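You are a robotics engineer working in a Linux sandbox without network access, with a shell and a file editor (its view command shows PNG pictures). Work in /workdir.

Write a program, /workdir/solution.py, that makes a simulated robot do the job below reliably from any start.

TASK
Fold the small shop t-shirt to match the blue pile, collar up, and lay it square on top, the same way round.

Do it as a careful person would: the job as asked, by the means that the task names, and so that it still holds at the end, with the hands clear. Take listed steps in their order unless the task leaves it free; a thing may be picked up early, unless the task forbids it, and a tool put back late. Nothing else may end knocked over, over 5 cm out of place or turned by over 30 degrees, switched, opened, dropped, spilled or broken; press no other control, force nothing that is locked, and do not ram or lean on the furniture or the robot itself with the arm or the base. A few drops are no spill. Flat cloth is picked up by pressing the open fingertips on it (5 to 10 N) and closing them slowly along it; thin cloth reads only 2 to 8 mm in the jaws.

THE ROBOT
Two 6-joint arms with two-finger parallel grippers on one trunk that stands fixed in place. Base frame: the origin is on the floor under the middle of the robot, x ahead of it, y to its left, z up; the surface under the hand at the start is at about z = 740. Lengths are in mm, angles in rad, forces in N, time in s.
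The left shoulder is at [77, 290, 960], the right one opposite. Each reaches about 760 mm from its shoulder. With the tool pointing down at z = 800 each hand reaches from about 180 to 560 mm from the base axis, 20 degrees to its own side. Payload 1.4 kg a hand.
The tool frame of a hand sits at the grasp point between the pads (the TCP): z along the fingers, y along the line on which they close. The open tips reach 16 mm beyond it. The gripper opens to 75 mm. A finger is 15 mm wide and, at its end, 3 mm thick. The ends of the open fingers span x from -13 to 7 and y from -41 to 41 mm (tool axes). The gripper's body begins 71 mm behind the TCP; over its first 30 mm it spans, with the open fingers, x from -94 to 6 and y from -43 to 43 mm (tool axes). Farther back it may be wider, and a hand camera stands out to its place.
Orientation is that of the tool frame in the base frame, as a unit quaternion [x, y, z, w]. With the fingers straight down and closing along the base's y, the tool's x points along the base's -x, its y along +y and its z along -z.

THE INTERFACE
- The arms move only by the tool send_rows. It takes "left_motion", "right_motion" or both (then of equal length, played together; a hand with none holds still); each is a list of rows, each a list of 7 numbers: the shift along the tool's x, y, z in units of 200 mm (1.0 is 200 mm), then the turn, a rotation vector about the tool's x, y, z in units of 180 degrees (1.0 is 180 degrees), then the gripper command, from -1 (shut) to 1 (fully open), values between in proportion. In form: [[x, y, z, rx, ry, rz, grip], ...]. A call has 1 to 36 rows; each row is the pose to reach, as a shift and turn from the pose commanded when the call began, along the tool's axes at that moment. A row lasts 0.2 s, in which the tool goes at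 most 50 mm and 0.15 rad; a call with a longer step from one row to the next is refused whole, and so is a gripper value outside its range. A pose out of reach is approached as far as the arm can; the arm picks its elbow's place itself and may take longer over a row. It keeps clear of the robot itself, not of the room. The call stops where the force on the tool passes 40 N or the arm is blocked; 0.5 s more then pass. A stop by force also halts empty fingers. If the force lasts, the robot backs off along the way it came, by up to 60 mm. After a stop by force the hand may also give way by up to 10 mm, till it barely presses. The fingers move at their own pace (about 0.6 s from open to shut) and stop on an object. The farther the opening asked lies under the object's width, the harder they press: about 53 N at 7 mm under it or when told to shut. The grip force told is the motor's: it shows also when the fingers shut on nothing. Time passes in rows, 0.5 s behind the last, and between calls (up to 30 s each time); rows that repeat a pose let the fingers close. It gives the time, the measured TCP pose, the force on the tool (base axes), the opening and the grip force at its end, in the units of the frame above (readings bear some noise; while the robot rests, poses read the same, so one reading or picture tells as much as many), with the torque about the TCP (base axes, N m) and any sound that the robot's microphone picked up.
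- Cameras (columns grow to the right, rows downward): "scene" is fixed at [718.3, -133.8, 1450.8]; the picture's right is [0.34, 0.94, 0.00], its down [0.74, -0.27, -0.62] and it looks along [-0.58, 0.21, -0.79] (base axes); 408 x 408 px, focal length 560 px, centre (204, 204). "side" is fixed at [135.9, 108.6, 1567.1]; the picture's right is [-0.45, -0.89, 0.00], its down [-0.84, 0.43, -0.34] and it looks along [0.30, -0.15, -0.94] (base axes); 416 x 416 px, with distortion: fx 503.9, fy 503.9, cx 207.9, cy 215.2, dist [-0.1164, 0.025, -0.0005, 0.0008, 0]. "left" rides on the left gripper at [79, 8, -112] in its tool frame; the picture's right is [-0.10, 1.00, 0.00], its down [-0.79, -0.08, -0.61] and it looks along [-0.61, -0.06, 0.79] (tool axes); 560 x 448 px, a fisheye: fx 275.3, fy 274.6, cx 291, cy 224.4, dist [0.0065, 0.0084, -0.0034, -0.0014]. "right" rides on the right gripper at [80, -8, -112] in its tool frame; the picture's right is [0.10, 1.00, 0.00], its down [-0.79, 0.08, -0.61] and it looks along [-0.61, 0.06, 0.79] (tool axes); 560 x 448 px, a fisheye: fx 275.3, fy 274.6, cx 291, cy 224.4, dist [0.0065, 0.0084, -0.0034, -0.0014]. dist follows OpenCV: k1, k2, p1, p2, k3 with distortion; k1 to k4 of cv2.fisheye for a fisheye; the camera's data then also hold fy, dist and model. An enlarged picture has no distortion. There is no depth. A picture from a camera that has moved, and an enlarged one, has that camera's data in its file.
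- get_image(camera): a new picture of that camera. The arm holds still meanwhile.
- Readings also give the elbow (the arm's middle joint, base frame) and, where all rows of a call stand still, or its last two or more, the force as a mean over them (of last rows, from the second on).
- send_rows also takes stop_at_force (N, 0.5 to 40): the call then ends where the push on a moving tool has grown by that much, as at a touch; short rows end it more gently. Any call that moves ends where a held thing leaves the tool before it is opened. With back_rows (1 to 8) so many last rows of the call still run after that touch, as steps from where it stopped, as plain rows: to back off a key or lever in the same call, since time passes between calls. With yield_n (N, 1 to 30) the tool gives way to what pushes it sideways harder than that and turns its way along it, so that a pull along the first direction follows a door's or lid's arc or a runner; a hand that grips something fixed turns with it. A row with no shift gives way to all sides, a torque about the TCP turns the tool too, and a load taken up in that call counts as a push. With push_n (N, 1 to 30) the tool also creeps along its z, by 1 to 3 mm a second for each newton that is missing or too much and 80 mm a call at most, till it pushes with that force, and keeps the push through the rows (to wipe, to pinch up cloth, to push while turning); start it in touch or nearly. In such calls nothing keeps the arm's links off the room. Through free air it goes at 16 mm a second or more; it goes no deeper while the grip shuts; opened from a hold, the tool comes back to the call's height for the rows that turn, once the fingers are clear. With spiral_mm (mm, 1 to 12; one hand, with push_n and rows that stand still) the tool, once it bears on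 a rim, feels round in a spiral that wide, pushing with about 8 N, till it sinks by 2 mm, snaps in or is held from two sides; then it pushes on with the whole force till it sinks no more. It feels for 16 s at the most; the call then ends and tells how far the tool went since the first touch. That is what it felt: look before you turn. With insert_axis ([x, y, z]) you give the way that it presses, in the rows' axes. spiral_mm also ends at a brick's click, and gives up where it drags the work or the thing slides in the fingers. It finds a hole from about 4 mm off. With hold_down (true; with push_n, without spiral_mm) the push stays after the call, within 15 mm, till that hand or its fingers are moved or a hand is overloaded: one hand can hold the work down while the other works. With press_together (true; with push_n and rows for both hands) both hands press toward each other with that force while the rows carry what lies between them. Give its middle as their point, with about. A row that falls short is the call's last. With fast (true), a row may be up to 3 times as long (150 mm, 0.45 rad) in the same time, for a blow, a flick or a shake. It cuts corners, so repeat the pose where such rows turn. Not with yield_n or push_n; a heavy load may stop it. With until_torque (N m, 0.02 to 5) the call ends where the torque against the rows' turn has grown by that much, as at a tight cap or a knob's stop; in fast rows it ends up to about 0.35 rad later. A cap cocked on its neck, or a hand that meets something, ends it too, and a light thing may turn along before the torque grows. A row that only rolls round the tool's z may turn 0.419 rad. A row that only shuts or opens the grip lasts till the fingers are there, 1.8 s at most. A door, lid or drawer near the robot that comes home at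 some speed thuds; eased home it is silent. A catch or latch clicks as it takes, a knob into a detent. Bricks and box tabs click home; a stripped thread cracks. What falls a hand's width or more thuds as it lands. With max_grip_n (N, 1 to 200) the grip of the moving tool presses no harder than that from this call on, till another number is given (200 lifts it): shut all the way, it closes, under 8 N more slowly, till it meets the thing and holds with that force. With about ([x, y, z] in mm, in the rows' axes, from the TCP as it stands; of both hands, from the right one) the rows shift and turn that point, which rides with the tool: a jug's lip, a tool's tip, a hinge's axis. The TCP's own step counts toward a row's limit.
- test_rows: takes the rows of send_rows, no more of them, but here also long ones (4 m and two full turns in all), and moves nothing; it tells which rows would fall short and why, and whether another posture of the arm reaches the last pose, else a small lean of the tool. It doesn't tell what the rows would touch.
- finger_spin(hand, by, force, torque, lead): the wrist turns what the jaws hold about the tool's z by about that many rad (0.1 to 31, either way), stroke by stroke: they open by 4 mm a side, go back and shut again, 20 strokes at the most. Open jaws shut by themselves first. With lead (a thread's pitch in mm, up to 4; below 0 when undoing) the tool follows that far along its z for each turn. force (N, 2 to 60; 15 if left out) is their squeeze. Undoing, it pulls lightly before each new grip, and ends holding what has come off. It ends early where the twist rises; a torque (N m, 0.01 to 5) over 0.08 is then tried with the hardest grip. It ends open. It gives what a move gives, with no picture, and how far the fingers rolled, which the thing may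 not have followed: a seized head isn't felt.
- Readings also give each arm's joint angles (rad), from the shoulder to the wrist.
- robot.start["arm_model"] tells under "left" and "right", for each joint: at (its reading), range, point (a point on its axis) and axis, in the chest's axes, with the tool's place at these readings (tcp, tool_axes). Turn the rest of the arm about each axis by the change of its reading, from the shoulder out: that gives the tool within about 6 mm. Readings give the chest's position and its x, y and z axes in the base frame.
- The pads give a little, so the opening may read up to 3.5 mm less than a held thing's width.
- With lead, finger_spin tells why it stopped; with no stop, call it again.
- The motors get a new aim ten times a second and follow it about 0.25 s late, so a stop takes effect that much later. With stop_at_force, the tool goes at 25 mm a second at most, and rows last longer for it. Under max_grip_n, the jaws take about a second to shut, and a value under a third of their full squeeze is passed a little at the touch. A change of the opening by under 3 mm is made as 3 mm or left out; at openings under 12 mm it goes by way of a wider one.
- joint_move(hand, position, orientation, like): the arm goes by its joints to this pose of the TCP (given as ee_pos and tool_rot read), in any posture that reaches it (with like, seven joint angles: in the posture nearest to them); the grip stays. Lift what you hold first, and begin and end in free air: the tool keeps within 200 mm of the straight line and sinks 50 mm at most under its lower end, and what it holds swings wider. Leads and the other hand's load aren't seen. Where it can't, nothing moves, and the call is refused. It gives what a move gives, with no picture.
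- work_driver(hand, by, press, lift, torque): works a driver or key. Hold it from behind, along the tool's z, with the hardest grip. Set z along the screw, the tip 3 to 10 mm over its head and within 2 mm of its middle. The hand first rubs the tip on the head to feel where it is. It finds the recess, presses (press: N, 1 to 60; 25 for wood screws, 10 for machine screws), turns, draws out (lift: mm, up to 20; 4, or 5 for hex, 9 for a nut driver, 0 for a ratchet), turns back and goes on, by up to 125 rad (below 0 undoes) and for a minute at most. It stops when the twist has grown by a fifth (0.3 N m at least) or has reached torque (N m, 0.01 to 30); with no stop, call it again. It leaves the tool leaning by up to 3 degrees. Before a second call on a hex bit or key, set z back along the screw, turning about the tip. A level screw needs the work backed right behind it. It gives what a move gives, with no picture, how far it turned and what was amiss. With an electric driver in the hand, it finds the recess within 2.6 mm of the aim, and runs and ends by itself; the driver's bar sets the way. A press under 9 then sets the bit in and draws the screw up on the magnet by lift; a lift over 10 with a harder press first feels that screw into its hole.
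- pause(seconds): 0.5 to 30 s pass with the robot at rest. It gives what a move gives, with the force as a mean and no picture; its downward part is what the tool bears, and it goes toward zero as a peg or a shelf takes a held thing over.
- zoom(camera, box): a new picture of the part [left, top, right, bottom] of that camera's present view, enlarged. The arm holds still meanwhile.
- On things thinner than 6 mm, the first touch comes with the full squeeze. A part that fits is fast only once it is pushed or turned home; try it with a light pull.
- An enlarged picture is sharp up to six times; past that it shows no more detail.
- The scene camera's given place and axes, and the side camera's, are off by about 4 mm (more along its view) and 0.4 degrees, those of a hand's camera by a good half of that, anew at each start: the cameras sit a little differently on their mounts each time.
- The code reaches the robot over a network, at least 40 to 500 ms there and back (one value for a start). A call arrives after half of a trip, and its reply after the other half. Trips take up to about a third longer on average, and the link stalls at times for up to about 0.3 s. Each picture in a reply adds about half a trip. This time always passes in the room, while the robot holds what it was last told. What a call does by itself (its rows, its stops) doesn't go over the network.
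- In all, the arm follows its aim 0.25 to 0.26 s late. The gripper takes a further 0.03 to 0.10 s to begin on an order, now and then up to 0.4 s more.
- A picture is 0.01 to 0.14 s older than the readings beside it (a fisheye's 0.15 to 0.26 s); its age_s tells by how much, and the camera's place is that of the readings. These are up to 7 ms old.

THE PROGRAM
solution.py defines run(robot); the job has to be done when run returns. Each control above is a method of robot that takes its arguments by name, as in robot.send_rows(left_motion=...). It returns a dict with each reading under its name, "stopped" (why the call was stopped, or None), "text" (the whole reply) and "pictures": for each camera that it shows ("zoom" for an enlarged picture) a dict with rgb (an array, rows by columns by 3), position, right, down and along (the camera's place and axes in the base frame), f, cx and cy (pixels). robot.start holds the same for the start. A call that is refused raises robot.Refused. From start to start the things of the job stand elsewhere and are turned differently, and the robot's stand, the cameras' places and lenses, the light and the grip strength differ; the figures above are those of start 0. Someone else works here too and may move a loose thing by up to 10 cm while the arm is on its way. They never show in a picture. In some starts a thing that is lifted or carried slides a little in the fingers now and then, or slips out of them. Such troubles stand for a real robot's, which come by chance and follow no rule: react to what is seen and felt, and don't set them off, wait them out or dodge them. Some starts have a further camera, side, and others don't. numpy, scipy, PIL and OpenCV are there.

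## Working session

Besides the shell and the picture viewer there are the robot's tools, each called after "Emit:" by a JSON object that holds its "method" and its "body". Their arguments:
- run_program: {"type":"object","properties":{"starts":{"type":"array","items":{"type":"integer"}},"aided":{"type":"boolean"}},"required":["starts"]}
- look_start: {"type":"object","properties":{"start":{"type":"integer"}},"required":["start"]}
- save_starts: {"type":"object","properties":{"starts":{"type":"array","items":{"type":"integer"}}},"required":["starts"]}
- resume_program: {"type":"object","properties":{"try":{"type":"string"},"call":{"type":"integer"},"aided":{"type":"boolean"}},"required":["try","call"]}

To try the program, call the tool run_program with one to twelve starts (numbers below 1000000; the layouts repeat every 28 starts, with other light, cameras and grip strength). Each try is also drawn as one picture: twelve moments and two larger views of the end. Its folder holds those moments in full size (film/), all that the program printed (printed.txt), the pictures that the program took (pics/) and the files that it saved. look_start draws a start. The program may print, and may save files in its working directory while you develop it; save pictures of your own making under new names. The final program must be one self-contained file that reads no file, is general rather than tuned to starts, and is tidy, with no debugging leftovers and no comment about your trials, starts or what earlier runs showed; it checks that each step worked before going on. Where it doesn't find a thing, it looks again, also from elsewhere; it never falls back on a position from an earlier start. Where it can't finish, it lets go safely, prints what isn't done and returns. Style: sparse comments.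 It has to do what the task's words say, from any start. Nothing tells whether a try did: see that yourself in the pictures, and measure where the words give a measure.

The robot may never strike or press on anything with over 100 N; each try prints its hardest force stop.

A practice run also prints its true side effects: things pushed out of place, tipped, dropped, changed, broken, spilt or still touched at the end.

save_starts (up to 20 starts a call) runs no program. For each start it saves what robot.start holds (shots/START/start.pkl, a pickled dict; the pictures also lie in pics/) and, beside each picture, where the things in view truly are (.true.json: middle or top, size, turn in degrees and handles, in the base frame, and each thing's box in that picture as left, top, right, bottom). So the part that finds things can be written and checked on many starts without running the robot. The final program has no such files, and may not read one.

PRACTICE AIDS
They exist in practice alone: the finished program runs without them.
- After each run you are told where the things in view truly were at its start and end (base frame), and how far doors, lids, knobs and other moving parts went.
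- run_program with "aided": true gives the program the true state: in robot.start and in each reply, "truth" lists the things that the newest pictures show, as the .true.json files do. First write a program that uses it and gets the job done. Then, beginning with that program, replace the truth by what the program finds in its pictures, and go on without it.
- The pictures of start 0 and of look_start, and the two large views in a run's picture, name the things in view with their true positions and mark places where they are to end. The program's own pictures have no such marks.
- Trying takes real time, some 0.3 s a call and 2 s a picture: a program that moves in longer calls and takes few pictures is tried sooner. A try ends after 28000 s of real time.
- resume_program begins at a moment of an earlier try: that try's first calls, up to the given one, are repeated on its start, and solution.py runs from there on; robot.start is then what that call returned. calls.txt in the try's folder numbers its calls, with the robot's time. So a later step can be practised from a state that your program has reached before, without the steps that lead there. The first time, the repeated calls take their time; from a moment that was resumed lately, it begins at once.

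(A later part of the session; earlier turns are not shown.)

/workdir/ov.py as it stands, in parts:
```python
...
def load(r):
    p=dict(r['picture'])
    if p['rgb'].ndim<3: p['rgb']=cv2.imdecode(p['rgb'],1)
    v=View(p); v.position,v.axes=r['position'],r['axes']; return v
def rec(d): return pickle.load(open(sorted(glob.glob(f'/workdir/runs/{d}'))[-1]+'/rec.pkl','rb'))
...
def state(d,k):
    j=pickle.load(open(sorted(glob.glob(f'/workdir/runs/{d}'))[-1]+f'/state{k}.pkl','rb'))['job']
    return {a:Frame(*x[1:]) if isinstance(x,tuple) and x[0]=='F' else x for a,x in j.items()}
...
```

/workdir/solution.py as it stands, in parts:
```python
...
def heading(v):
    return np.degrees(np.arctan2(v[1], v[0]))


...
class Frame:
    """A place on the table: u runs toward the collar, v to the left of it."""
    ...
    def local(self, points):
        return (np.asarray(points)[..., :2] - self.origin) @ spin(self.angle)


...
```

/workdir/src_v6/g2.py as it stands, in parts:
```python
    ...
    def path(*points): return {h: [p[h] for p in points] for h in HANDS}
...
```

View /workdir/v/t.png

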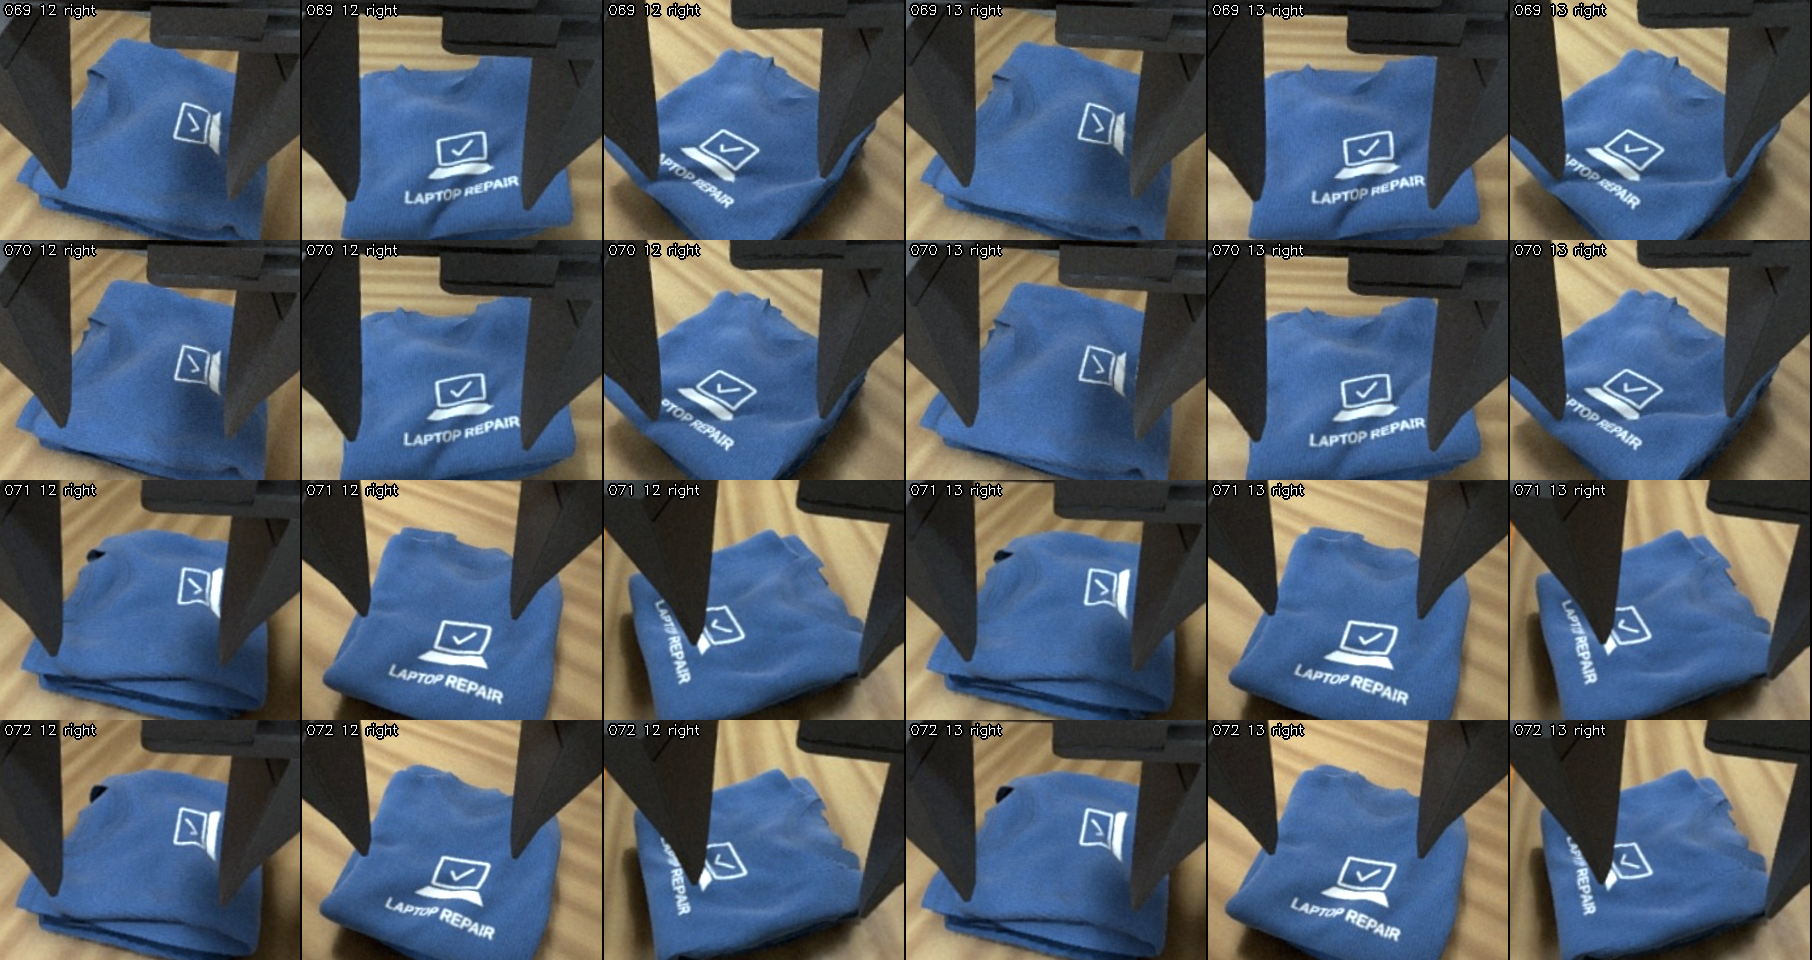

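```bash
cd /workdir && cat > slv.py <<'E'
from ov import *
def measure(t):
    c = np.array(t["corners"])[:, :2]; neck = np.array(t["neck"][:2]); mid = c.mean(0)
    m = (c + np.roll(c, -1, 0)) / 2; k = np.linalg.norm(m - neck, axis=1).argmin()
    return Frame(mid, heading(m[k] - m[k - 2]))
for run in sys.argv[1:]:
  for d in sorted(glob.glob(f'runs/{run}_*')):
    R=pickle.load(open(d+'/rec.pkl','rb')); name=os.path.basename(d); out=name[-3:]
    t=[r for r in R if r['tag']=='5'][-1]['truth']['shirt']; out+=' strip '+str(state(name,5)['shirt'].local(np.array(t['own_corners'][2:])).round().astype(int).ravel())
    for tag,i in (('9',0),('9',-1),('12',-1)):
        t=[r for r in R if r['tag']==tag][i]['truth']['shirt']; out+=' '+str(measure(t).local(np.array(t['own_corners'][2:])).round().astype(int).ravel())
    print(out)
E
python3 slv.py 058 059; f=$(ls -d runs/041_* | head -1); grep -n "slack\|late" $f/solution.py | cut -c1-260
```

```text
560 strip [385 -32 387  24] [-20  -6  11   6] [-25  -3  10  10] [-24 -15  27  16]
562 strip [384 -46 363  35] [ 15 -74  -2 -38] [ 22 -78  11 -39] [ 18 -80   8 -34]
563 strip [384 -37 378  26] [-2 14 14 82] [-1 18  9 83] [ 2  9  9 79]
565 strip [376 -42 379  37] [ 13  22 -10 -17] [  9  25  -3 -11] [ 23  21   2 -13]
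576 strip [387 -50 380  24] [ 47 -17   6 -23] [ 47 -14   7 -22] [ 53 -18  12 -24]
578 strip [387 -47 387  38] [ 24 -46  -2 -23] [ 19 -51   0 -27] [ 27 -50  11 -25]
579 strip [384 -32 379  43] [ 29 -52   6  75] [ 25 -57   7  75] [ 37 -57   7  80]
581 strip [384 -45 372  20] [ 33  12   7 -35] [ 31  15  13 -31] [ 39   7  10 -31]
582 strip [390 -55 383  23] [ 20  11   1 -19] [ 25  14  10 -14] [ 21  19   5 -13]
583 strip [381 -51 380  31] [ -4 -23  37  22] [  0 -22  35  29] [  3 -41  44  35]
586 strip [384 -42 373  33] [-5 11 -8 18] [-3 12 -1 20] [ 5 10  7 19]
587 strip [387 -37 375  33] [ 23  13  15 -33] [ 28   9  30 -34] [ 19   4  18 -34]
588 strip [384 -46 383  37] [ 19 -52  10 -34] [ 26 -56  24 -38] [ 21 -59  21 -27]
589 strip [400 -43 393  43] [ 42  25  15 -38] [ 46  20  14 -40] [ 41  17  19 -41]
591 strip [391 -32 382  47] [ 35 -47  -3 -20] [ 38 -48  -2 -20] [ 42 -52  -4 -19]
595 strip [381 -51 385  47] [ 24  42   8 -30] [ 22  43  20 -26] [ 32  30  18 -37]
596 strip [398 -54 369  33] [ -4 -75  15  65] [ -1 -78  12  63] [ -6 -94  14  69]
602 strip [385 -42 380  42] [ 23 -60 -16 115] [ 21 -65 -19 107] [ 29 -72 -12 115]
603 strip [389 -52 381  40] [ 25  24  11 -45] [ 29  23   7 -49] [ 35  22  17 -48]
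607 strip [386 -37 376  32] [ 25 -75  -7  78] [ 22 -83  -6  82] [ 27 -93  -3  76]
610 strip [399 -60 373  38] [ 38 -14  -3 -46] [ 38 -15   4 -46] [ 38 -18   7 -43]
612 strip [388 -48 386  40] [ 13 -25 -14  -1] [ 19 -25  -4  -6] [ 18 -30  -1  -7]
613 strip [384 -52 387  38] [ 18 -65  24 -58] [ 20 -70  32 -59] [ 18 -72  31 -55]
615 strip [393 -44 374  41] [ 15 -56  26  28] [ 13 -60  29  30] [ 14 -63  22  32]
246:        near = (cv2.dilate(self.blue, kernel) & cv2.dilate(self.wood, kernel)).astype(bool)
306:            kernel = np.float32(2 * shape) - cv2.dilate(shape, np.ones((int(40 / self.cell) * 2 + 1,) * 2, np.uint8))
615:         shoulder=452, span=62, inset=8, land=42, sweep=55, slack=0, spot=0, skew=3, lean=38,
829:        self.carry(path(both(F, 200, 218 - T["slack"] * 0.7, 10), both(F, 150, 170 - T["slack"], 5)), rest=1)
831:        self.carry(path(both(F, land + 62, 105 - T["slack"] * 0.75, 0), both(F, land + 18, 50 - T["slack"] * 0.35, 0), both(F, land, 18, 0)), rest=1)
1084:    T.update(slack=(0, 22, 40)[a])
1086:    log("slack", T["slack"], "late", b)
```

```bash
cd /workdir && ls && cat final.sh && wc -l src/* final_060.py && cp final_060.py solution.py
```

```text
__pycache__
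base.txt
beam.py
build.py
cal1.pkl
cal1.py
cal2.py
cam.py
dry.py
dryall.sh
e1.py
e2.py
e3.py
final.sh
final_060.py
judge.py
kin.py
layouts.pkl
lib0.py
mid.py
mont.py
o1.py
ov.py
pics
piles.py
runs
shots
slv.py
sn.py
snaps.py
solution.py
src
src_old
src_v1
src_v2
src_v3
src_v4
src_v5
src_v6
st.py
start0
stiff.py
sum.sh
survey.py
sv.py
t1.py
t2.py
tab.py
tab2.py
tab3.py
tcal.py
tile.py
tl.py
tp.py
tp2.py
tpl.py
v
cat src/a_base.py src/b_view.py src/c_hands.py src/d_job.py src/z_run.py > solution.py
   182 src/a_base.py
   273 src/b_view.py
   175 src/c_hands.py
   443 src/d_job.py
   105 src/dbg.py
    17 src/e10.py
    12 src/e11.py
    16 src/e12.py
    23 src/e13.py
    26 src/e14.py
    29 src/e15.py
    26 src/e16.py
    32 src/e17.py
    23 src/e18.py
    15 src/e19.py
    40 src/e4.py
    15 src/e5.py
    14 src/e6.py
    27 src/e7.py
    34 src/e8.py
    39 src/e9.py
     4 src/f1.py
    20 src/g1.py
    14 src/g2.py
    16 src/g3.py
    77 src/g4.py
    83 src/x_common.py
    13 src/z_run.py
  1086 final_060.py
  2879 total
```

```bash
cd /workdir && cat src/d_job.py
```

```text
# Half the shirt's outline with the hem's corner folded in, and with the whole side folded in.
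TUCKED = np.array([(0, 98), (277, 152), (257, 186), (350, 265), (440, 164), *Shirt.NECK], float)
STRIP = np.array([(0, 100), (250, 105), (470, 105), *Shirt.NECK], float)
FOLDED = (226, 204)
WITH_COLLAR = (244, 215)
PILE_TOP = TABLE + 41
# In the shirt's frame: where it is pinched, and where that spot is laid.
CORNER = (25, 168), (25, 42)
SLEEVE = (347, 249), (378, -41)
SHOULDER, LANDING, INSET = 459, 52, 22
# The point of the folded shirt that trails right behind the grip in towing, and where on the pile its middle is aimed.
DRAG = np.array([-9.0, 18.0])
AIM = (7, -6)
# Towing: the way still to go, the fingertips' height and their lean.
CLIMB = np.array([(0, 800, 5), (12, 826, 8), (45, 833, 10), (85, 838, 12), (130, 858, 12),
                  (180, 880, 15), (215, 872, 18), (250, 865, 22), (330, 800, 30)], float)


def strip(left, right):
    """The outline of the shirt with both sides folded in, to these distances from its middle."""
    sides = (STRIP[:, 1] > 90)[:, None] * [0, 1]
    return joined(STRIP + sides * (left - 105), STRIP + sides * (right - 105))


def abreast(frame, apart, *points):
    """Paths of both hands, side by side, through points of (u, height over the table, lean[, opening])."""
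    return {h: [(frame(u, apart * SIDE[h], TABLE + z), sideways(h, frame.angle, 30, lean), *opening)
                for u, z, lean, *opening in points] for h in HANDS}


class Job:
    """The steps of the job; self.shirt is the frame at the hem's middle, self.packet that of the folded shirt."""

    def __init__(self, robot):
        self.hands = Hands(robot)
        self.arms = self.hands.arms
        self.mounts = {camera: np.zeros(6) for camera in robot.start["pictures"] if camera not in HANDS}
        self.halves = self.shirt = self.packet = self.size = self.pile = self.mark = self.nearest = self.hem = None
        self.tried = 0

    def outline(self):
        return joined(self.halves["left"], self.halves["right"])

    def glance(self, *hands):
        return [self.hands.view(h) for h in hands] + [self.hands.view(*mount) for mount in self.mounts.items()]

    def lookout(self, hand, centre, side=None, height=935):
        arm = self.arms[hand]
        p = at_height(centre, 0) + 150 * toward(90 * SIDE[hand] if side is None else side)
        p = at_height(arm.base, height) + toward(arm.bearing(p)) * np.clip(arm.distance(p), 260, 440)
        yaw = arm.bearing(p) + np.clip(wrap(heading(centre[:2] - p[:2]) - arm.bearing(p)), -105, 105)
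        return p, attitude(yaw), 75

    def look(self, centre):
        self.hands.rise(850)
        self.hands.go({h: self.lookout(h, centre) for h in HANDS}, rest=1)
        return self.glance(*HANDS)

    def rest(self, hand):
        return np.array([320, 430 * SIDE[hand], 930]), attitude(-30 * SIDE[hand]), 75

    def alone(self, hand, goal, rest=0):
        """Move one hand to its goal and the other out of its way."""
        self.hands.rise(830)
        self.hands.go({h: goal if h == hand else self.rest(h) for h in HANDS}, rest=rest)

    def search(self, outline, guess, turns=24):
        """Look for the cloth near its last place, then round it: its rough frame, and the views."""
        centre, views = guess(*(outline.min(0) + outline.max(0)) / 2), []
        for shift in ((0, 0, 0), (-80, 150, 0), (80, -150, 0)):
            views += self.look(centre + shift)
            chart = Map(views, CLOTH, 6, self.pile.place(rectangle(290, 270)))
            frame, score = chart.search(outline, guess.angle + np.arange(-turns, turns + 1, 4))
            if score > 0.4:
                return frame, views
        raise Failed("the shirt is not to be seen")

    def find_shirt(self):
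        frame, views = self.search(self.outline(), self.shirt)
        self.shirt = Edges(views, radius=2).fit(self.outline, frame, 20)[0]
        return views

    def find_packet(self):
        frame, views = self.search(rectangle(*FOLDED), self.packet, 40)
        self.packet, self.size = Edges(views, radius=7, least_slope=-1).fit(rectangle, frame, 20, FOLDED, (20, 20))

    def refit(self, views, shape, frame, spot, within, radius=0, size=()):
        """The frame, and the size parameters of the outline shape(*size), as these views show them round the spot."""
        at = Frame(frame(*spot), frame.angle)
        edges = Edges(views, radius=radius, spot=at.origin, within=within)
        at, size = edges.fit(lambda *s: shape(*s) - spot, at, 20, size, [15] * len(size))
        frame = Frame(at(-spot[0], -spot[1]), at.angle)
        if Map(views, CLOTH + radius, 5).agreement(frame.place(shape(*size)), at.origin, within) < 0.5:
            raise Missed("the shirt is not where it was")
        return frame, size

    def survey(self):
        """Find the shirt and the pile, and calibrate arms and cameras on the shirt's outline."""
        H = self.hands
        views = [H.view(h) for h in HANDS]
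        for p, yaw, tilt, roll in (((480, 150, 900), -20, 15, 20), ((400, 300, 950), 90, 0, 0),
                                   ((420, 250, 955), -5, 10, -70), ((300, 400, 930), 20, 0, -60)):
            p = np.array(p) + self.tried * np.array([0, 40, 10])
            H.go({h: (p * [1, SIDE[h], 1], attitude(yaw * SIDE[h], tilt, roll * SIDE[h]), 20) for h in HANDS}, rest=1)
            views += [H.view(h) for h in HANDS]
        fixed = {camera: H.view(camera) for camera in self.mounts}
        views += fixed.values()
        frame, score = Map(views, CLOTH, 10).search(Shirt(None).outline(), range(-180, 180, 5))
        if score < 0.4:
            raise Missed("no flat shirt is to be seen")
        shirt = calibrate(Shirt(frame), views, self.arms)
        self.mounts = {camera: view.extra for camera, view in fixed.items()}
        self.shirt, self.halves = shirt.frame, dict.fromkeys(HANDS, shirt.half)
        covered = self.shirt.place(self.outline())
        self.pile, score = Map(views, PILE_TOP - 6, 8, covered).search(rectangle(*WITH_COLLAR), range(-90, 90, 6))
        if score < 0.25:
            raise Missed("no pile is to be seen")
        self.nearest = covered[:, 0].min() - 20

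    def push_along(self, spots, shift, yaw):
        """Press on the cloth with open fingers, at a spot for each hand, and slide it."""
        H = self.hands

        def pose(hand, t, z):
            p = spots[hand] + shift * t
            return at_height(p, z), self.arms[hand].stance(p, yaw)
        H.rise(830)
        H.go({h: (*pose(h, 0, 850), 50) if h in spots else self.rest(h) for h in HANDS})
        H.go({h: pose(h, 0, CLOTH + 18) for h in spots})
        H.press(spots, 5)
        shares = np.linspace(0, 1, int(np.linalg.norm(shift) / 45) + 2)[1:]
        H.slide({h: [pose(h, t, CLOTH) for t in shares] for h in spots}, 5)

    def centre(self):
        """Bring the shirt to where both arms reach across it."""
        S, outline = self.shirt, self.outline()
        rim = S.place(np.concatenate([np.linspace(a, b, 8) for a, b in zip(outline, np.roll(outline, 1, 0))]))

        def farthest(shift):
            return max(self.arms[h].distance(S(350, -30 * SIDE[h]) + shift) for h in HANDS)

        def gap(shift):
            return np.linalg.norm(np.maximum(np.abs(self.pile.local(rim + shift[:2])) - [122, 112], 0), axis=1).min()
        if farthest(np.zeros(3)) < 645:
            return
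        room = max(rim[:, 0].min() - self.nearest, 0)
        shifts = [np.array([-dx, dy, 0.0]) for dx in (0, room / 2, room) for dy in range(-160, 161, 10)]
        shift = min((s for s in shifts if gap(s) >= min(25, gap(np.zeros(3)))),
                    key=lambda s: max(farthest(s), 600) + 0.15 * np.linalg.norm(s))
        if np.linalg.norm(shift) < 25:
            return
        lead, other = HANDS if shift[1] > 0 else HANDS[::-1]
        across = 55 * SIDE[lead] + 220 * np.sin(np.radians(S.angle)) * (S.angle * SIDE[lead] < 0)
        self.push_along({lead: S(345, 170 * SIDE[lead]), other: S(125, across)}, shift, -15 * SIDE[lead])
        self.shirt = Frame(S.origin + shift[:2], S.angle)
        self.find_shirt()

    def pinch(self, goals, force):
        H = self.hands
        H.go({h: (at_height(p - 4 * toward(self.arms[h].bearing(p)), TABLE + 20), R) for h, (p, R) in goals.items()})
        H.settle(goals)
        H.press(goals, force)
        H.close(goals)

    def carry(self, paths, speed=120, rest=0):
        self.hands.follow(paths, speed, rest)
        self.hands.check_hold(paths)

    def flip(self, hand, spot, target, apex, swing=0):
        """Pinch the flat shirt at the spot and lay that over onto the target."""
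        H, arm, S = self.hands, self.arms[hand], self.shirt
        spot, target = (np.array(p) * [1, SIDE[hand]] for p in (spot, target))
        Ra = arm.stance(S(*spot), S.angle)
        self.alone(hand, (S(*spot, 850), Ra, 36))
        H.go({hand: (S(*spot, TABLE + 45), Ra)}, rest=1)
        a, b = self.refit([H.view(hand)], self.outline, S, spot, 120)[0](*spot), S(*target)
        if np.linalg.norm(a - S(*spot)) > 35:
            raise Missed("the shirt is not where it was")
        Rb = arm.stance(b, S.angle - swing * SIDE[hand])
        self.pinch({hand: (a, Ra)}, 7)
        clearance = np.clip((arm.distance(b) - 665) / 2, 0, 30)  # far out, the hand's body comes near the table

        def arc(t):
            z = TABLE + 6 + clearance * t + apex * abs(np.sin(np.pi * t)) ** 1.3
            return at_height(a + (b - a) * (1 - np.cos(np.pi * t)) / 2, z), blend(Ra, Rb, t)
        self.carry({hand: [arc(t) for t in np.arange(1, 9) / 8]})
        p = H.aim(hand)[0]
        away = p + 25 * unit(b - a) + 8 * UP
        H.follow({hand: [(p, Rb, 40), (p + 8 * UP, Rb), (away, Rb), (at_height(away, 835), Rb)]}, 120)

    def confirm(self, hand, shape, along):
        """Check that the shirt's side, this far from the hem, now has the shape."""
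        former, self.halves[hand] = self.halves[hand], shape
        chart = Map(self.find_shirt(), CLOTH + 2, 5)
        if chart.agreement(self.shirt.place(self.outline()), self.shirt(along, 105 * SIDE[hand]), 90) < 0.4:
            self.halves[hand] = former
            raise Missed("the fold did not stay")

    def fold_corner(self, hand):
        self.flip(hand, *CORNER, 45)
        self.confirm(hand, TUCKED, 40)

    def fold_sleeve(self, hand):
        self.flip(hand, *SLEEVE, 110, 25)
        self.confirm(hand, STRIP, 350)

    def draw_near(self):
        """Slide the upper half toward the robot till both hands reach the shoulders from above."""
        self.hem = self.shirt.origin
        for _ in range(3):
            S = self.shirt

            def farthest(shift):
                return max(self.arms[h].distance(S(446, 84 * SIDE[h]) + shift) for h in HANDS)
            if farthest(np.zeros(3)) < 530:
                return
            shifts = [-length * toward(S.angle) for length in range(30, 260, 10)]
            shift = min(shifts, key=lambda s: max(farthest(s), 512) + 0.2 * np.linalg.norm(s))
            spot = S(max(225, 290 - S.origin[0] - shift[0]), 0)
            self.push_along({"right": spot}, shift, self.arms["right"].bearing(spot + shift / 2))
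            self.shirt = Frame(S.origin + shift[:2], S.angle)
            self.find_shoulders()
        raise Failed("the shoulders stay out of reach")

    def find_shoulders(self):
        self.shirt = self.refit(self.look(self.shirt(400, 0)), strip, self.shirt, (420, 0), 170, 2, (105, 105))[0]

    def fold_down(self):
        """Lift the shoulders and lay them over onto the hem."""
        H, S = self.hands, self.shirt
        H.rise(850)
        H.follow({h: [(S(430, 160 * SIDE[h], 880), sideways(h, S.angle, 30, 10), 64),
                      (S(455, 82 * SIDE[h], 800), sideways(h, S.angle, 35))] for h in HANDS}, rest=1)
        S, widths = self.refit([H.view(h) for h in HANDS], strip, S, (446, 0), 160, 2, (105, 105))
        self.pinch({h: (S(SHOULDER, (width - INSET) * SIDE[h]), sideways(h, S.angle, 35))
                    for h, width in zip(HANDS, widths)}, 8)
        apart, ahead = widths.mean() - INSET + 2, heading(S(446, 0)[:2] - self.hem)
        F = Frame(self.hem + toward(ahead)[:2] * max(0, 262 + 1.8 * abs(ahead) - self.hem[0]), ahead)
        u = F.local(S(SHOULDER, 0))[0]
        try:
            self.carry(abreast(F, apart, (u + 5, 60, 15), (max(u + 20, (u + 320) / 2), 150, 25),
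                               (332, 228, 35), (328, 203, 30)), rest=1)
            F = self.find_hem(F)
            self.carry(abreast(F, apart, (262, 208, 20), (207, 198, 10), (157, 150, 5)), rest=1)
            F = self.find_hem(F)
            F = Frame(F(0, -6), F.angle)  # towing will shift the top layer the other way
            self.carry(abreast(F, apart, (LANDING + 62, 90, 0), (LANDING + 18, 43, 0), (LANDING, 18, 0)), rest=1)
        except Missed:
            H.follow(abreast(S, apart, (SHOULDER - 40, 140, 15), (SHOULDER, 15, 0)), 120)
            raise
        self.packet = Frame(F(116, 0), F.angle + 180)
        self.let_go(F, apart)

    def find_hem(self, guess):
        return self.refit(self.glance(*HANDS), strip, guess, (0, 0), 170, 2, (105, 105))[0]

    def let_go(self, F, apart):
        """Draw the fingers out of the shoulders, feel that they are empty, and stroke the collar flat."""
        H = self.hands
        for _ in range(3):
            H.follow(abreast(F, apart, (LANDING, 18, 0, 30)), rest=2)
            H.follow(abreast(F, apart + 32, (LANDING, 85, 0)), 100, rest=3)
            H.follow(abreast(F, apart + 32, (LANDING, 85, 0, 0)), rest=2)
            if max(map(H.width, HANDS)) < EMPTY:
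                break
            H.follow(abreast(F, apart, (LANDING, 18, 0)), 100)
        else:
            raise Failed("the cloth clings to the fingers")
        H.follow(abreast(F, apart + 5, (115, 80, 10), (115, 46, 10)), 120)
        H.settle(HANDS)
        H.follow(abreast(F, apart + 8, (20, 46, 10), (-12, 49, -3), (-12, 110, -10)), 120)

    def pile_views(self):
        views = []
        for side in np.array([110, 180, -90]) - 25 * self.tried:
            self.alone("right", self.lookout("right", self.pile(0, 0), side, 930), rest=1)
            views.append(self.hands.view("right"))
        return views

    def find_pile(self):
        """The pile's frame; its print lies toward the fold, away from the collar."""
        views = self.pile_views()
        chart = Map(views, PILE_TOP - 6, 6, self.packet.place(rectangle(290, 270)))
        frame, score = chart.search(rectangle(*WITH_COLLAR), range(-90, 90, 4))
        edges = Edges(views, PILE_TOP - 15, 6, 0.2)
        frame = edges.fit(rectangle, frame, 30, FOLDED, (3, 3))[0]
        mark = print_place(views, frame, PILE_TOP - 2)
        if score < 0.3 or mark is None:
            raise Missed("the pile is not to be seen")
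        upright = Frame(frame.origin, frame.angle + 90 * round(wrap(heading(-mark)) / 90))
        self.pile = edges.fit(rectangle, upright, 30, FOLDED, (3, 3))[0]
        self.mark = self.pile.local(frame.place(mark))

    def tow(self, start, grip):
        """The frames that the packet passes when towed by the grip from start onto the pile, and that way's cost."""
        P, t, trail = Frame(self.pile(*AIM), self.pile.angle), np.linspace(0, 1, 21), unit(DRAG - grip)
        axle = grip + 132 * trail
        span = np.linalg.norm(P(*axle) - start(*axle))
        knots = np.array([start(*axle), start(*axle - 0.3 * span * trail),
                          P(*axle + 0.35 * span * trail), P(*axle)])[:, :2]
        axles = np.c_[(1 - t) ** 3, 3 * t * (1 - t) ** 2, 3 * t * t * (1 - t), t ** 3] @ knots
        tangents = np.c_[(1 - t) ** 2, 2 * t * (1 - t), t * t] @ np.diff(knots, axis=0)
        angles = wrap(heading(tangents.T) + 180 - heading(trail))
        way = [Frame(Frame(p, angle)(*-axle), angle) for p, angle in zip(axles, angles)]
        bend = np.abs(np.diff(angles)) / np.linalg.norm(np.diff(axles, axis=0), axis=1)
        near = [F.place(rectangle(*self.size))[:, 0].min() for F in way]
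        over = min(self.nearest, near[-1] - 15) - min(near)
        far = max(self.arms["right"].distance(F(*grip)) for F in way) - 540
        return way, (np.max(bend * (1 + t[1:])) / 0.3) ** 2 + (max(over, 0) / 15) ** 2 + (max(far, 0) / 15) ** 2

    def towing_spot(self, start):
        """The cost of towing the packet from start, and where along its side it is then best taken."""
        return min((self.tow(start, np.array([u, -68]))[1] + ((u + 20) / 60) ** 2, u) for u in range(-55, 21, 15))

    def turn_round(self):
        """Press on the packet with both hands and turn it, stroke by stroke, till it is set to be towed to the pile."""
        H = self.hands
        self.find_packet()
        if np.abs(self.size - FOLDED).max() > 45:
            raise Failed("the folded shirt has the wrong size")
        y = max(self.pile.origin[1] + 430, -60)
        stages = [Frame((x, y), angle) for x in (400, 430, 460, 490) for angle in range(-24, 19, 6)]
        stage = min(stages, key=lambda F: self.towing_spot(F)[0] + ((F.origin[0] - 420) / 120) ** 2)
        for _ in range(7):
            K = self.packet
            missing = wrap(stage.angle - K.angle)
            if abs(missing) < 14 and K.origin[0] > 360:
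                return
            strokes = np.ceil(abs(missing) / 64)
            by = missing / strokes + np.clip(missing / 4, -8, 8)
            shift = stage(0, 0) - K(0, 0)
            shift = unit(shift) * min(np.linalg.norm(shift), 45)
            radius = min((self.size / 2 - 32) / np.abs(toward(90 - by / 2 - K.angle)[:2]).clip(0.01))

            def pose(hand, t, z):
                a = 90 + by * (t - 0.5)
                p = K(0, 0) + shift * t + SIDE[hand] * (radius + 5 * min(1, 3 * t)) * toward(a)
                return at_height(p, z), attitude(a - 90, (p[0] - 385) / 10, lean=-15 * SIDE[hand])
            H.follow({h: [(*pose(h, 0, 850), 0), pose(h, 0, TABLE + 28)] for h in HANDS})
            H.settle(HANDS)
            H.press(HANDS, 6)
            H.slide({h: [pose(h, t, CLOTH) for t in np.arange(1, 6) / 5] for h in HANDS}, 6)
            self.packet = Frame(K(0, 0) + shift, K.angle + missing / strokes)
            self.find_packet()
        raise Failed("the folded shirt does not turn")

    def scoop(self, hand):
        """Slip one finger under the packet's right side and shut the other on it; returns the grip in its frame."""
        H, spot = self.hands, self.towing_spot(self.packet)[1]

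        def before(z):
            R = attitude(self.packet.angle + 4, lean=33)
            return self.packet(spot, -self.size[1] / 2 - 10, TABLE + z) + 25.5 * R[:, 1], R, 48

        def far_side():
            return Edges(self.glance("left"), radius=7).reach(Frame(K.origin, K.angle + 90), 60, 170)
        self.alone(hand, before(110))
        H.go({hand: before(50)}, rest=1)
        self.packet, self.size = self.refit([H.view(hand)], rectangle, self.packet, (-30, -100), 170, 7, self.size)
        K = self.packet
        lay = far_side()
        H.go({hand: before(12)})
        H.settle([hand])
        H.press([hand], 3, 10, 14)
        H.skim(hand, toward(K.angle + 90), 22)
        H.close([hand], -9 * UP, least=5.2)
        pushed = far_side()
        return K.local(H.tip(hand)[0]) - [0, 0 if None in (lay, pushed) else pushed - lay]

    def stack(self):
        """Take the packet by its side and draw it up onto the pile."""
        H, hand, arm = self.hands, "right", self.arms["right"]
        grip = self.scoop(hand)
        P, way = self.pile, self.tow(self.packet, grip)[0]
        places = np.array([F(*grip) for F in way])
        left = np.r_[np.cumsum(np.linalg.norm(np.diff(places, axis=0), axis=1)[::-1])[::-1], 0]

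        def pose(back):
            z, lean = (np.interp(back, CLIMB[:, 0], column) for column in CLIMB.T[1:])
            x, y, angle = (np.interp(-back, -left, column) for column in (*places.T[:2], [F.angle for F in way]))
            return arm.easy(np.array([x, y, z]), angle, lean)
        self.carry({hand: [pose(back) for back in (*np.arange(left[0] - 15, 270, -50), 250)]}, rest=1)
        for back in CLIMB[-3::-1, 0]:
            H.creep(hand, *pose(back))
        H.settle([hand])
        H.check_hold([hand])
        away = H.tip(hand)[0] + 50 * toward(P.angle - 90)
        H.send({hand: [(H.command[hand], 30)] * 2})
        H.follow({hand: [arm.easy(away, P.angle), (*arm.easy(away + 90 * UP, P.angle), 50)]}, 100)

    def check_pile(self):
        """The heap must be no wider than the pile was, and the print on top must lie over the pile's."""
        views = self.pile_views()
        edges = Edges(views, PILE_TOP, 12, 0.2)
        for quarter in range(4):
            half = WITH_COLLAR[quarter % 2] / 2
            border = edges.reach(Frame(self.pile.origin, self.pile.angle + 90 * quarter), half - 30, half + 150)
            if border is not None and border > half + 25:
                raise Missed("the shirt does not lie square on the pile")
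        mark = print_place(views, self.pile, PILE_TOP + 25)
        if mark is None or np.linalg.norm(mark - self.mark) > 50:
            raise Missed("the shirt's print does not lie over the pile's")

    def clear(self):
        """Set down what is held, let go and lift both hands."""
        H = self.hands
        for hand in HANDS:
            p, R = H.aim(hand)
            if H.opening[hand] == 0 and H.width(hand) > EMPTY and p[2] > PILE_TOP + 25:
                H.go({hand: (at_height(p, PILE_TOP + 25), R)}, 100)
        H.send({h: [(H.command[h], max(H.opening[h], 40))] * 3 for h in HANDS})
        H.rise(880)
        for hand in HANDS:
            H.reset(hand)

    def steps(self):
        """Each step's name, the step, and how to get its bearings again after a miss."""
        sides = [(f"fold the {hand} {part} in", partial(step, hand), self.find_shirt)
                 for hand in HANDS[::-1] for part, step in (("side", self.fold_corner), ("sleeve", self.fold_sleeve))]
        return [("find the shirt and the pile", self.survey, None),
                ("bring the shirt into reach", self.centre, self.find_shirt),
                *sides,
                ("draw the shoulders near", self.draw_near, self.find_shirt),
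                ("fold the shirt in half", self.fold_down, self.find_shoulders),
                ("find the pile's collar", self.find_pile, None),
                ("turn the shirt round", self.turn_round, None),
                ("find the pile again", self.find_pile, None),
                ("lay the shirt on the pile", self.stack, self.find_packet),
                ("see that it lies square", self.check_pile, None)]

    def attempt(self, step, recover):
        for self.tried in range(3):
            try:
                if self.tried:
                    self.clear()
                    if recover:
                        recover()
                return step()
            except (Missed, self.hands.robot.Refused) as miss:
                reason = miss
        raise Failed(reason)
```

```bash
cd /workdir && cat src/a_base.py src/c_hands.py src/z_run.py
```

```text
"""Fold a t-shirt that lies face down and lay it square on the pile of folded ones."""
from contextlib import suppress
from functools import partial

import cv2
import numpy as np
from scipy.spatial.transform import Rotation

HANDS = ("left", "right")
SIDE = {"left": 1, "right": -1}
TABLE = 740.0
CLOTH = TABLE + 2
UP = np.array([0.0, 0.0, 1.0])
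TIP = np.array([-2.0, 0.0, 16.0])
JOINTS = [0, 1, 3, 4, 5, 6]
QUARTERS = (0.25, 0.5, 0.75, 1)
STRAIGHTEST_ELBOW = 0.7
EMPTY = 0.4  # shut fingers that read less hold nothing


class Failed(Exception):
    """The job cannot go on."""


class Missed(Failed):
    """A step went amiss and may be tried again."""


def turn(vector):
    return cv2.Rodrigues(np.asarray(vector, float))[0]


def turn_between(a, b):
    return Rotation.from_matrix(b @ a.T).as_rotvec()


def skew(v):
    return np.array([[0, -v[2], v[1]], [v[2], 0, -v[0]], [-v[1], v[0], 0]])


def unit(v):
    return np.asarray(v, float) / (np.linalg.norm(v) + 1e-12)


def heading(v):
    return np.degrees(np.arctan2(v[1], v[0]))


def wrap(angle, period=360):
    return (angle + period / 2) % period - period / 2


def spin(angle):
    c, s = np.cos(np.radians(angle)), np.sin(np.radians(angle))
    return np.array([[c, -s], [s, c]])


def toward(angle):
    return np.append(spin(angle)[:, 0], 0)


def at_height(p, z):
    return np.array([p[0], p[1], z], float)


def attitude(yaw, tilt=0.0, roll=0.0, lean=0.0):
    """Fingers down, tilted toward the heading yaw and leaning to its left; unrolled, they close across it."""
    R = Rotation.from_euler("ZYZ", [yaw, -tilt, roll], degrees=True).as_matrix() @ np.diag([-1.0, 1, -1])
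    return R @ turn([-np.radians(lean), 0, 0])


def sideways(hand, yaw, inward, lean=0.0):
    """Fingers closing along the heading yaw and leaning that way, tilted toward the other hand's side."""
    return attitude(yaw - 90 * SIDE[hand], inward, lean=lean * SIDE[hand])


def blend(a, b, t):
    return turn(turn_between(a, b) * t) @ a


class Frame:
    """A place on the table: u runs toward the collar, v to the left of it."""

    def __init__(self, origin, angle):
        self.origin, self.angle = np.array(origin[:2], float), float(angle)

    def __call__(self, u, v, z=CLOTH):
        return at_height(self.origin + spin(self.angle) @ [u, v], z)

    def place(self, points):
        return self.origin + points @ spin(self.angle).T

    def local(self, points):
        return (np.asarray(points)[..., :2] - self.origin) @ spin(self.angle)


class Arm:
    """Kinematics, and a linear model of how the true hand differs from the one that is read."""

    # joint offsets, tool mount, sag of the pitch joints, base mount
    PRIOR = np.r_[0.008, 0.012, 0.025, 0.05, 0.035, 0.05, np.repeat([0.03, 3, 0.02, 0.005, 5], 3)]

    def __init__(self, name, start):
        model = start["arm_model"][name]
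        chest, axes = np.array(start["chest position"]), np.array(start["chest axes"]).T
        self.at = np.array(model["at"])[JOINTS]
        self.low, self.high = np.array(model["range"])[JOINTS].T + [[0.06], [-0.06]]
        self.low[2] = STRAIGHTEST_ELBOW
        self.points = chest + np.array(model["point"])[JOINTS] @ axes.T
        self.axes = np.array([unit(axes @ model["axis"][j]) for j in JOINTS])
        self.tcp = chest + axes @ model["tcp"]
        self.tool = Rotation.from_matrix(axes @ np.array(model["tool_axes"]).T).as_matrix()
        self.base = self.points[0][:2]
        self.error = np.zeros(len(self.PRIOR))

    def forward(self, q):
        """The TCP and its attitude as read, their Jacobian, and a point on each joint's axis."""
        R, t, points, axes = np.eye(3), np.zeros(3), [], []
        for point, axis, angle in zip(self.points, self.axes, q - self.at):
            points.append(R @ point + t)
            axes.append(R @ axis)
            step = turn(axis * angle)
            t, R = t + R @ (point - step @ point), R @ step
        P, points, axes = R @ self.tcp + t, np.array(points), np.array(axes)
        return P, R @ self.tool, np.vstack([axes.T, np.cross(axes, P - points).T]), points

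    def basis(self, P, R, J, points):
        """The turn and shift at the TCP that each error term causes."""
        outward = unit(at_height(points[3] - points[0], 0))
        masses = [(points[2], 0.8), (points[3], 0.7), ((P + points[4]) / 2, 1.0)]
        load = [sum(m * (p - points[k + 1]) @ outward for p, m in masses[k:]) / 1000 for k in range(3)]
        tool, mount = np.zeros((6, 6)), np.eye(6)
        tool[:3, :3] = tool[3:, 3:] = R
        mount[3:, :3] = -skew(P - points[0])
        return np.hstack([J, tool, J[:, 1:4] * load, mount])

    def tip(self, q):
        """The true place and attitude of the fingertips, and their Jacobian."""
        P, R, J, points = self.forward(q)
        twist = self.basis(P, R, J, points) @ self.error
        R = turn(twist[:3]) @ R
        return P + twist[3:] + R @ TIP, R, np.vstack([J[:3], J[3:] - skew(R @ TIP) @ J[:3]])

    def solve(self, tip, R, q=None):
        """Joint angles that bring the fingertips to tip, in the attitude R or the nearest to it."""
        if q is None:
            q = np.array([np.radians(self.bearing(tip)) * self.axes[0][2], 0.6, 1.7, 0.6, np.pi / 2, 0])
        weight = np.array([15.0] * 3 + [1] * 3)
        for _ in range(40):
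            p, r, J = self.tip(q)
            miss, J = np.r_[turn_between(r, R), tip - p] * weight, J * weight[:, None]
            for _ in range(3):
                step = np.linalg.solve(J.T @ J + 10 * np.eye(6), J.T @ miss)
                blocked = (q <= self.low) & (step < 0) | (q >= self.high) & (step > 0)
                if not blocked.any():
                    break
                J[:, blocked] = 0
            q = np.clip(q + step * 0.4 / max(0.4, np.abs(step).max()), self.low, self.high)
            if np.abs(step).max() < 2e-3:
                break
        return q

    def strain(self, tip, R):
        """How far a pose lies out of reach, in degrees plus millimetres."""
        p, r, _ = self.tip(self.solve(tip, R))
        return np.linalg.norm(p - tip) + np.degrees(np.linalg.norm(turn_between(r, R)))

    def stance(self, tip, yaw):
        """The most upright attitude that reaches the tip; near the trunk it tilts back to keep the camera clear."""
        beyond = tip + 15 * toward(self.bearing(tip)) + 15 * UP
        tilts = range(-15 if tip[0] < 330 else 0, 42, 3)
        return attitude(yaw, next((t for t in tilts if self.strain(beyond, attitude(yaw, t)) < 1.5), 42))

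    def easy(self, tip, yaw, lean=0.0):
        """The tip, and an attitude that is tilted only when it is very near or far."""
        return tip, attitude(yaw, np.interp(self.distance(tip), (170, 260, 480, 600), (-18, 2, 2, 18)), lean=lean)

    def bearing(self, p):
        return heading(p[:2] - self.base)

    def distance(self, p):
        return np.linalg.norm(p[:2] - self.base)


class Hands:
    """Moves both hands; a waypoint is the true place of the fingertips, their attitude and the opening."""

    def __init__(self, robot):
        self.robot, self.state = robot, robot.start
        self.arms = {h: Arm(h, robot.start) for h in HANDS}
        self.command = {h: self.joints(h) for h in HANDS}
        self.goal = dict(self.command)
        self.opening = {h: self.width(h) for h in HANDS}

    def joints(self, hand):
        return np.array(self.state[hand + "_joint angles"])[JOINTS]

    def tip(self, hand):
        return self.arms[hand].tip(self.joints(hand))[:2]

    def aim(self, hand):
        return self.arms[hand].tip(self.goal[hand])[:2]

    def width(self, hand):
        return self.state[hand + "_width"]

    def push(self, hand):
        return self.state[hand + "_contact_force"][2]

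    def give(self, hand):
        """How far the command lies under the fingertips."""
        return self.tip(hand)[0][2] - self.arms[hand].tip(self.command[hand])[0][2]

    def view(self, camera, extra=np.zeros(6)):
        picture = self.robot.get_image(camera=camera)["pictures"][camera]
        return View(picture, self.arms[camera], self.joints(camera)) if camera in HANDS else View(picture, extra=extra)

    def row(self, hand, start, end):
        """The shift and turn, in the tool's axes, between two sets of joint angles."""
        (P, R), (p, r) = (self.arms[hand].forward(q[:6])[:2] for q in (start, end))
        return R.T @ (p - P), R.T @ turn_between(R, r)

    def spaced(self, rows):
        """The rows as vectors, with more put in where a step would be too long."""
        out = {h: [np.append(self.command[h], self.opening[h])] for h in rows}
        for ends in zip(*rows.values()):
            steps = [self.row(h, out[h][-1], q) for h, (q, _) in zip(rows, ends)]
            excess = max(max(np.linalg.norm(shift) / 44, np.linalg.norm(swing) / 0.13) for shift, swing in steps)
            for hand, end in zip(rows, ends):
                out[hand].extend(np.linspace(out[hand][-1], np.append(*end), int(excess) + 2)[1:])
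        return {h: r[1:] for h, r in out.items()}

    def send(self, rows):
        """Play rows of (joint angles, opening) for one hand or both."""
        rows = self.spaced(rows)
        for first in range(0, len(next(iter(rows.values()))), 36):
            motions = {}
            for hand, steps in rows.items():
                part = steps[first:first + 36]
                moves = [(*self.row(hand, self.command[hand], step), step[6]) for step in part]
                motions[hand + "_motion"] = [np.r_[shift / 200, swing / np.pi, np.clip(w / 37.5 - 1, -1, 1)].tolist()
                                             for shift, swing, w in moves]
            self.state = self.robot.send_rows(**motions)
            cut = self.state["stopped"] or "out of reach" in self.state["text"] and "a pose was out of reach"
            for hand, steps in rows.items():
                last = steps[first:first + 36][-1]
                self.command[hand], self.opening[hand] = last[:6], last[6]
                if cut:
                    self.command[hand] = self.goal[hand] = self.joints(hand)
            if cut:
                raise Missed(cut)

    def reset(self, hand):
        """In free air, make the robot's command again the one that is kept here."""
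        P, R = self.arms[hand].forward(self.command[hand])[:2]
        orientation, like = Rotation.from_matrix(R).as_quat().tolist(), np.insert(self.command[hand], 2, 0).tolist()
        self.state = self.robot.joint_move(hand=hand, position=P.tolist(), orientation=orientation, like=like)

    def follow(self, paths, speed=200, rest=0):
        """Each hand passes its waypoints on straight lines, in step with the other."""
        rows = {h: [(self.command[h], self.opening[h])] for h in paths}
        for points in zip(*paths.values()):
            legs = {h: self.leg(self.arms[h], rows[h][-1], *point) for h, point in zip(paths, points)}
            count = int(max(max(length / (0.2 * speed), swing / 0.1) for _, length, swing in legs.values())) + 1
            for hand, (at, _, _) in legs.items():
                rows[hand] += [at(t) for t in np.arange(1, count + 1) / count]
        self.goal.update({h: r[-1][0] for h, r in rows.items()})
        self.send({h: r[1:] + r[-1:] * rest for h, r in rows.items()})

    @staticmethod
    def leg(arm, start, tip, R, opening=None):
        (q0, w0), q1 = start, arm.solve(np.array(tip, float), R)
        a, b, w1 = arm.tip(q0)[0], arm.tip(q1)[0], w0 if opening is None else opening

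        def at(t):
            q = q0 + (q1 - q0) * t
            return arm.solve(a + (b - a) * t, arm.tip(q)[1], q), w0 + (w1 - w0) * t
        return at, np.linalg.norm(b - a), np.abs(q1 - q0)[3:].max()

    def go(self, goals, speed=200, rest=0):
        self.follow({h: [g] for h, g in goals.items()}, speed, rest)

    def creep(self, hand, tip, R):
        """A short move that allows for how far the joints now trail their command."""
        self.goal[hand] = self.arms[hand].solve(tip, R)
        step = self.goal[hand] - self.joints(hand)
        self.send({hand: [(self.command[hand] + step * t, self.opening[hand]) for t in QUARTERS]})

    def settle(self, hands):
        """Make up for the joints' friction."""
        lag = {h: np.clip(self.goal[h] - self.joints(h), -0.03, 0.03) for h in hands
               if np.linalg.norm(self.aim(h)[0] - self.tip(h)[0]) > 2.5}
        if lag:
            self.send({h: [(self.command[h] + lag[h], self.opening[h])] for h in lag})

    def shifted(self, hand, shift, swing=np.zeros(3)):
        """The present command, with the fingertips moved by shift and turned by swing."""
        arm = self.arms[hand]
        p, R, _ = arm.tip(self.command[hand])
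        return arm.solve(p + shift, turn(swing) @ R, self.command[hand])

    def press(self, hands, force, first=14, deepest=22):
        """Sink in steps till each hand bears on what lies under it, as its force or the arm's give shows."""
        step = dict.fromkeys(hands, first)
        for _ in range(9):
            self.send({h: [(self.shifted(h, -UP * d * t), self.opening[h]) for t in (0.5, 1)] for h, d in step.items()})
            step = {h: np.clip(1.5 * (force - self.push(h)), 4, 9) for h in hands
                    if self.give(h) < (deepest if self.push(h) < force - 0.7 else 9)}
            if not step:
                return
        raise Missed("the fingers did not come to rest on the cloth")

    def close(self, hands, drift=np.zeros(3), least=EMPTY):
        """Shut the fingers slowly, and check that each hand then holds something."""
        shares = np.minimum(np.arange(1, 9) / 6, 1)
        try:
            self.send({h: [(self.shifted(h, drift * t), self.opening[h] * (1 - t)) for t in shares] for h in hands})
        except Missed as stop:
            if "left the tool" not in str(stop):  # cloth that is still being gathered can read as lost
                raise
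            self.send({h: [(self.shifted(h, -5 * UP), 0)] * 3 for h in hands})
        self.check_hold(hands, least)

    def check_hold(self, hands, least=EMPTY):
        if any(self.width(h) < least for h in hands):
            raise Missed("the fingers have no hold of the cloth")

    def slide(self, paths, force):
        """Lead hands that press on the cloth through their waypoints, keeping up their push, and lift them."""
        for points in zip(*[path + path[-1:] for path in paths.values()]):
            rows = {}
            for hand, (p, R) in zip(paths, points):
                miss = at_height(p - self.tip(hand)[0], 0)
                lift = np.clip(max(1.3 * (self.push(hand) - force), self.give(hand) - 26), -5, 5)
                step = unit(miss) * min(np.linalg.norm(miss), 60) + UP * lift
                swing = turn_between(self.arms[hand].tip(self.command[hand])[1], R)
                rows[hand] = [(self.shifted(hand, step * t, swing * t), self.opening[hand]) for t in QUARTERS]
            self.send(rows)
        ends = {h: self.tip(h) for h in paths}
        self.follow({h: [(p - self.give(h) * UP, R), (at_height(p, 850), R)] for h, (p, R) in ends.items()})

    def skim(self, hand, direction, length):
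        """Advance a fingertip that rests on the table, easing off where it digs in."""
        start = self.tip(hand)[0]
        for _ in range(10):
            left = length - (self.tip(hand)[0] - start) @ direction
            if left < 2.5:
                return
            lift = np.clip(min(self.push(hand) - 3, self.give(hand) - 2), -2, 7)
            step = direction * min(left, 7) * (self.push(hand) < 14) + UP * lift
            self.send({hand: [(self.shifted(hand, step * t), self.opening[hand]) for t in (0.5, 1)]})
        raise Missed("the finger does not slide under the cloth")

    def rise(self, z):
        low = [h for h in HANDS if self.aim(h)[0][2] < z - 5]
        if low:
            self.go({h: (at_height(self.aim(h)[0], z), self.aim(h)[1]) for h in low})


def run(robot):
    job = Job(robot)
    for name, step, recover in job.steps():
        try:
            job.attempt(step, recover)
        except Failed as reason:
            print(f"Not done: could not {name}: {reason}.")
            with suppress(Missed, robot.Refused):
                job.clear()
            return
    print("The shirt lies folded on the pile.")
```

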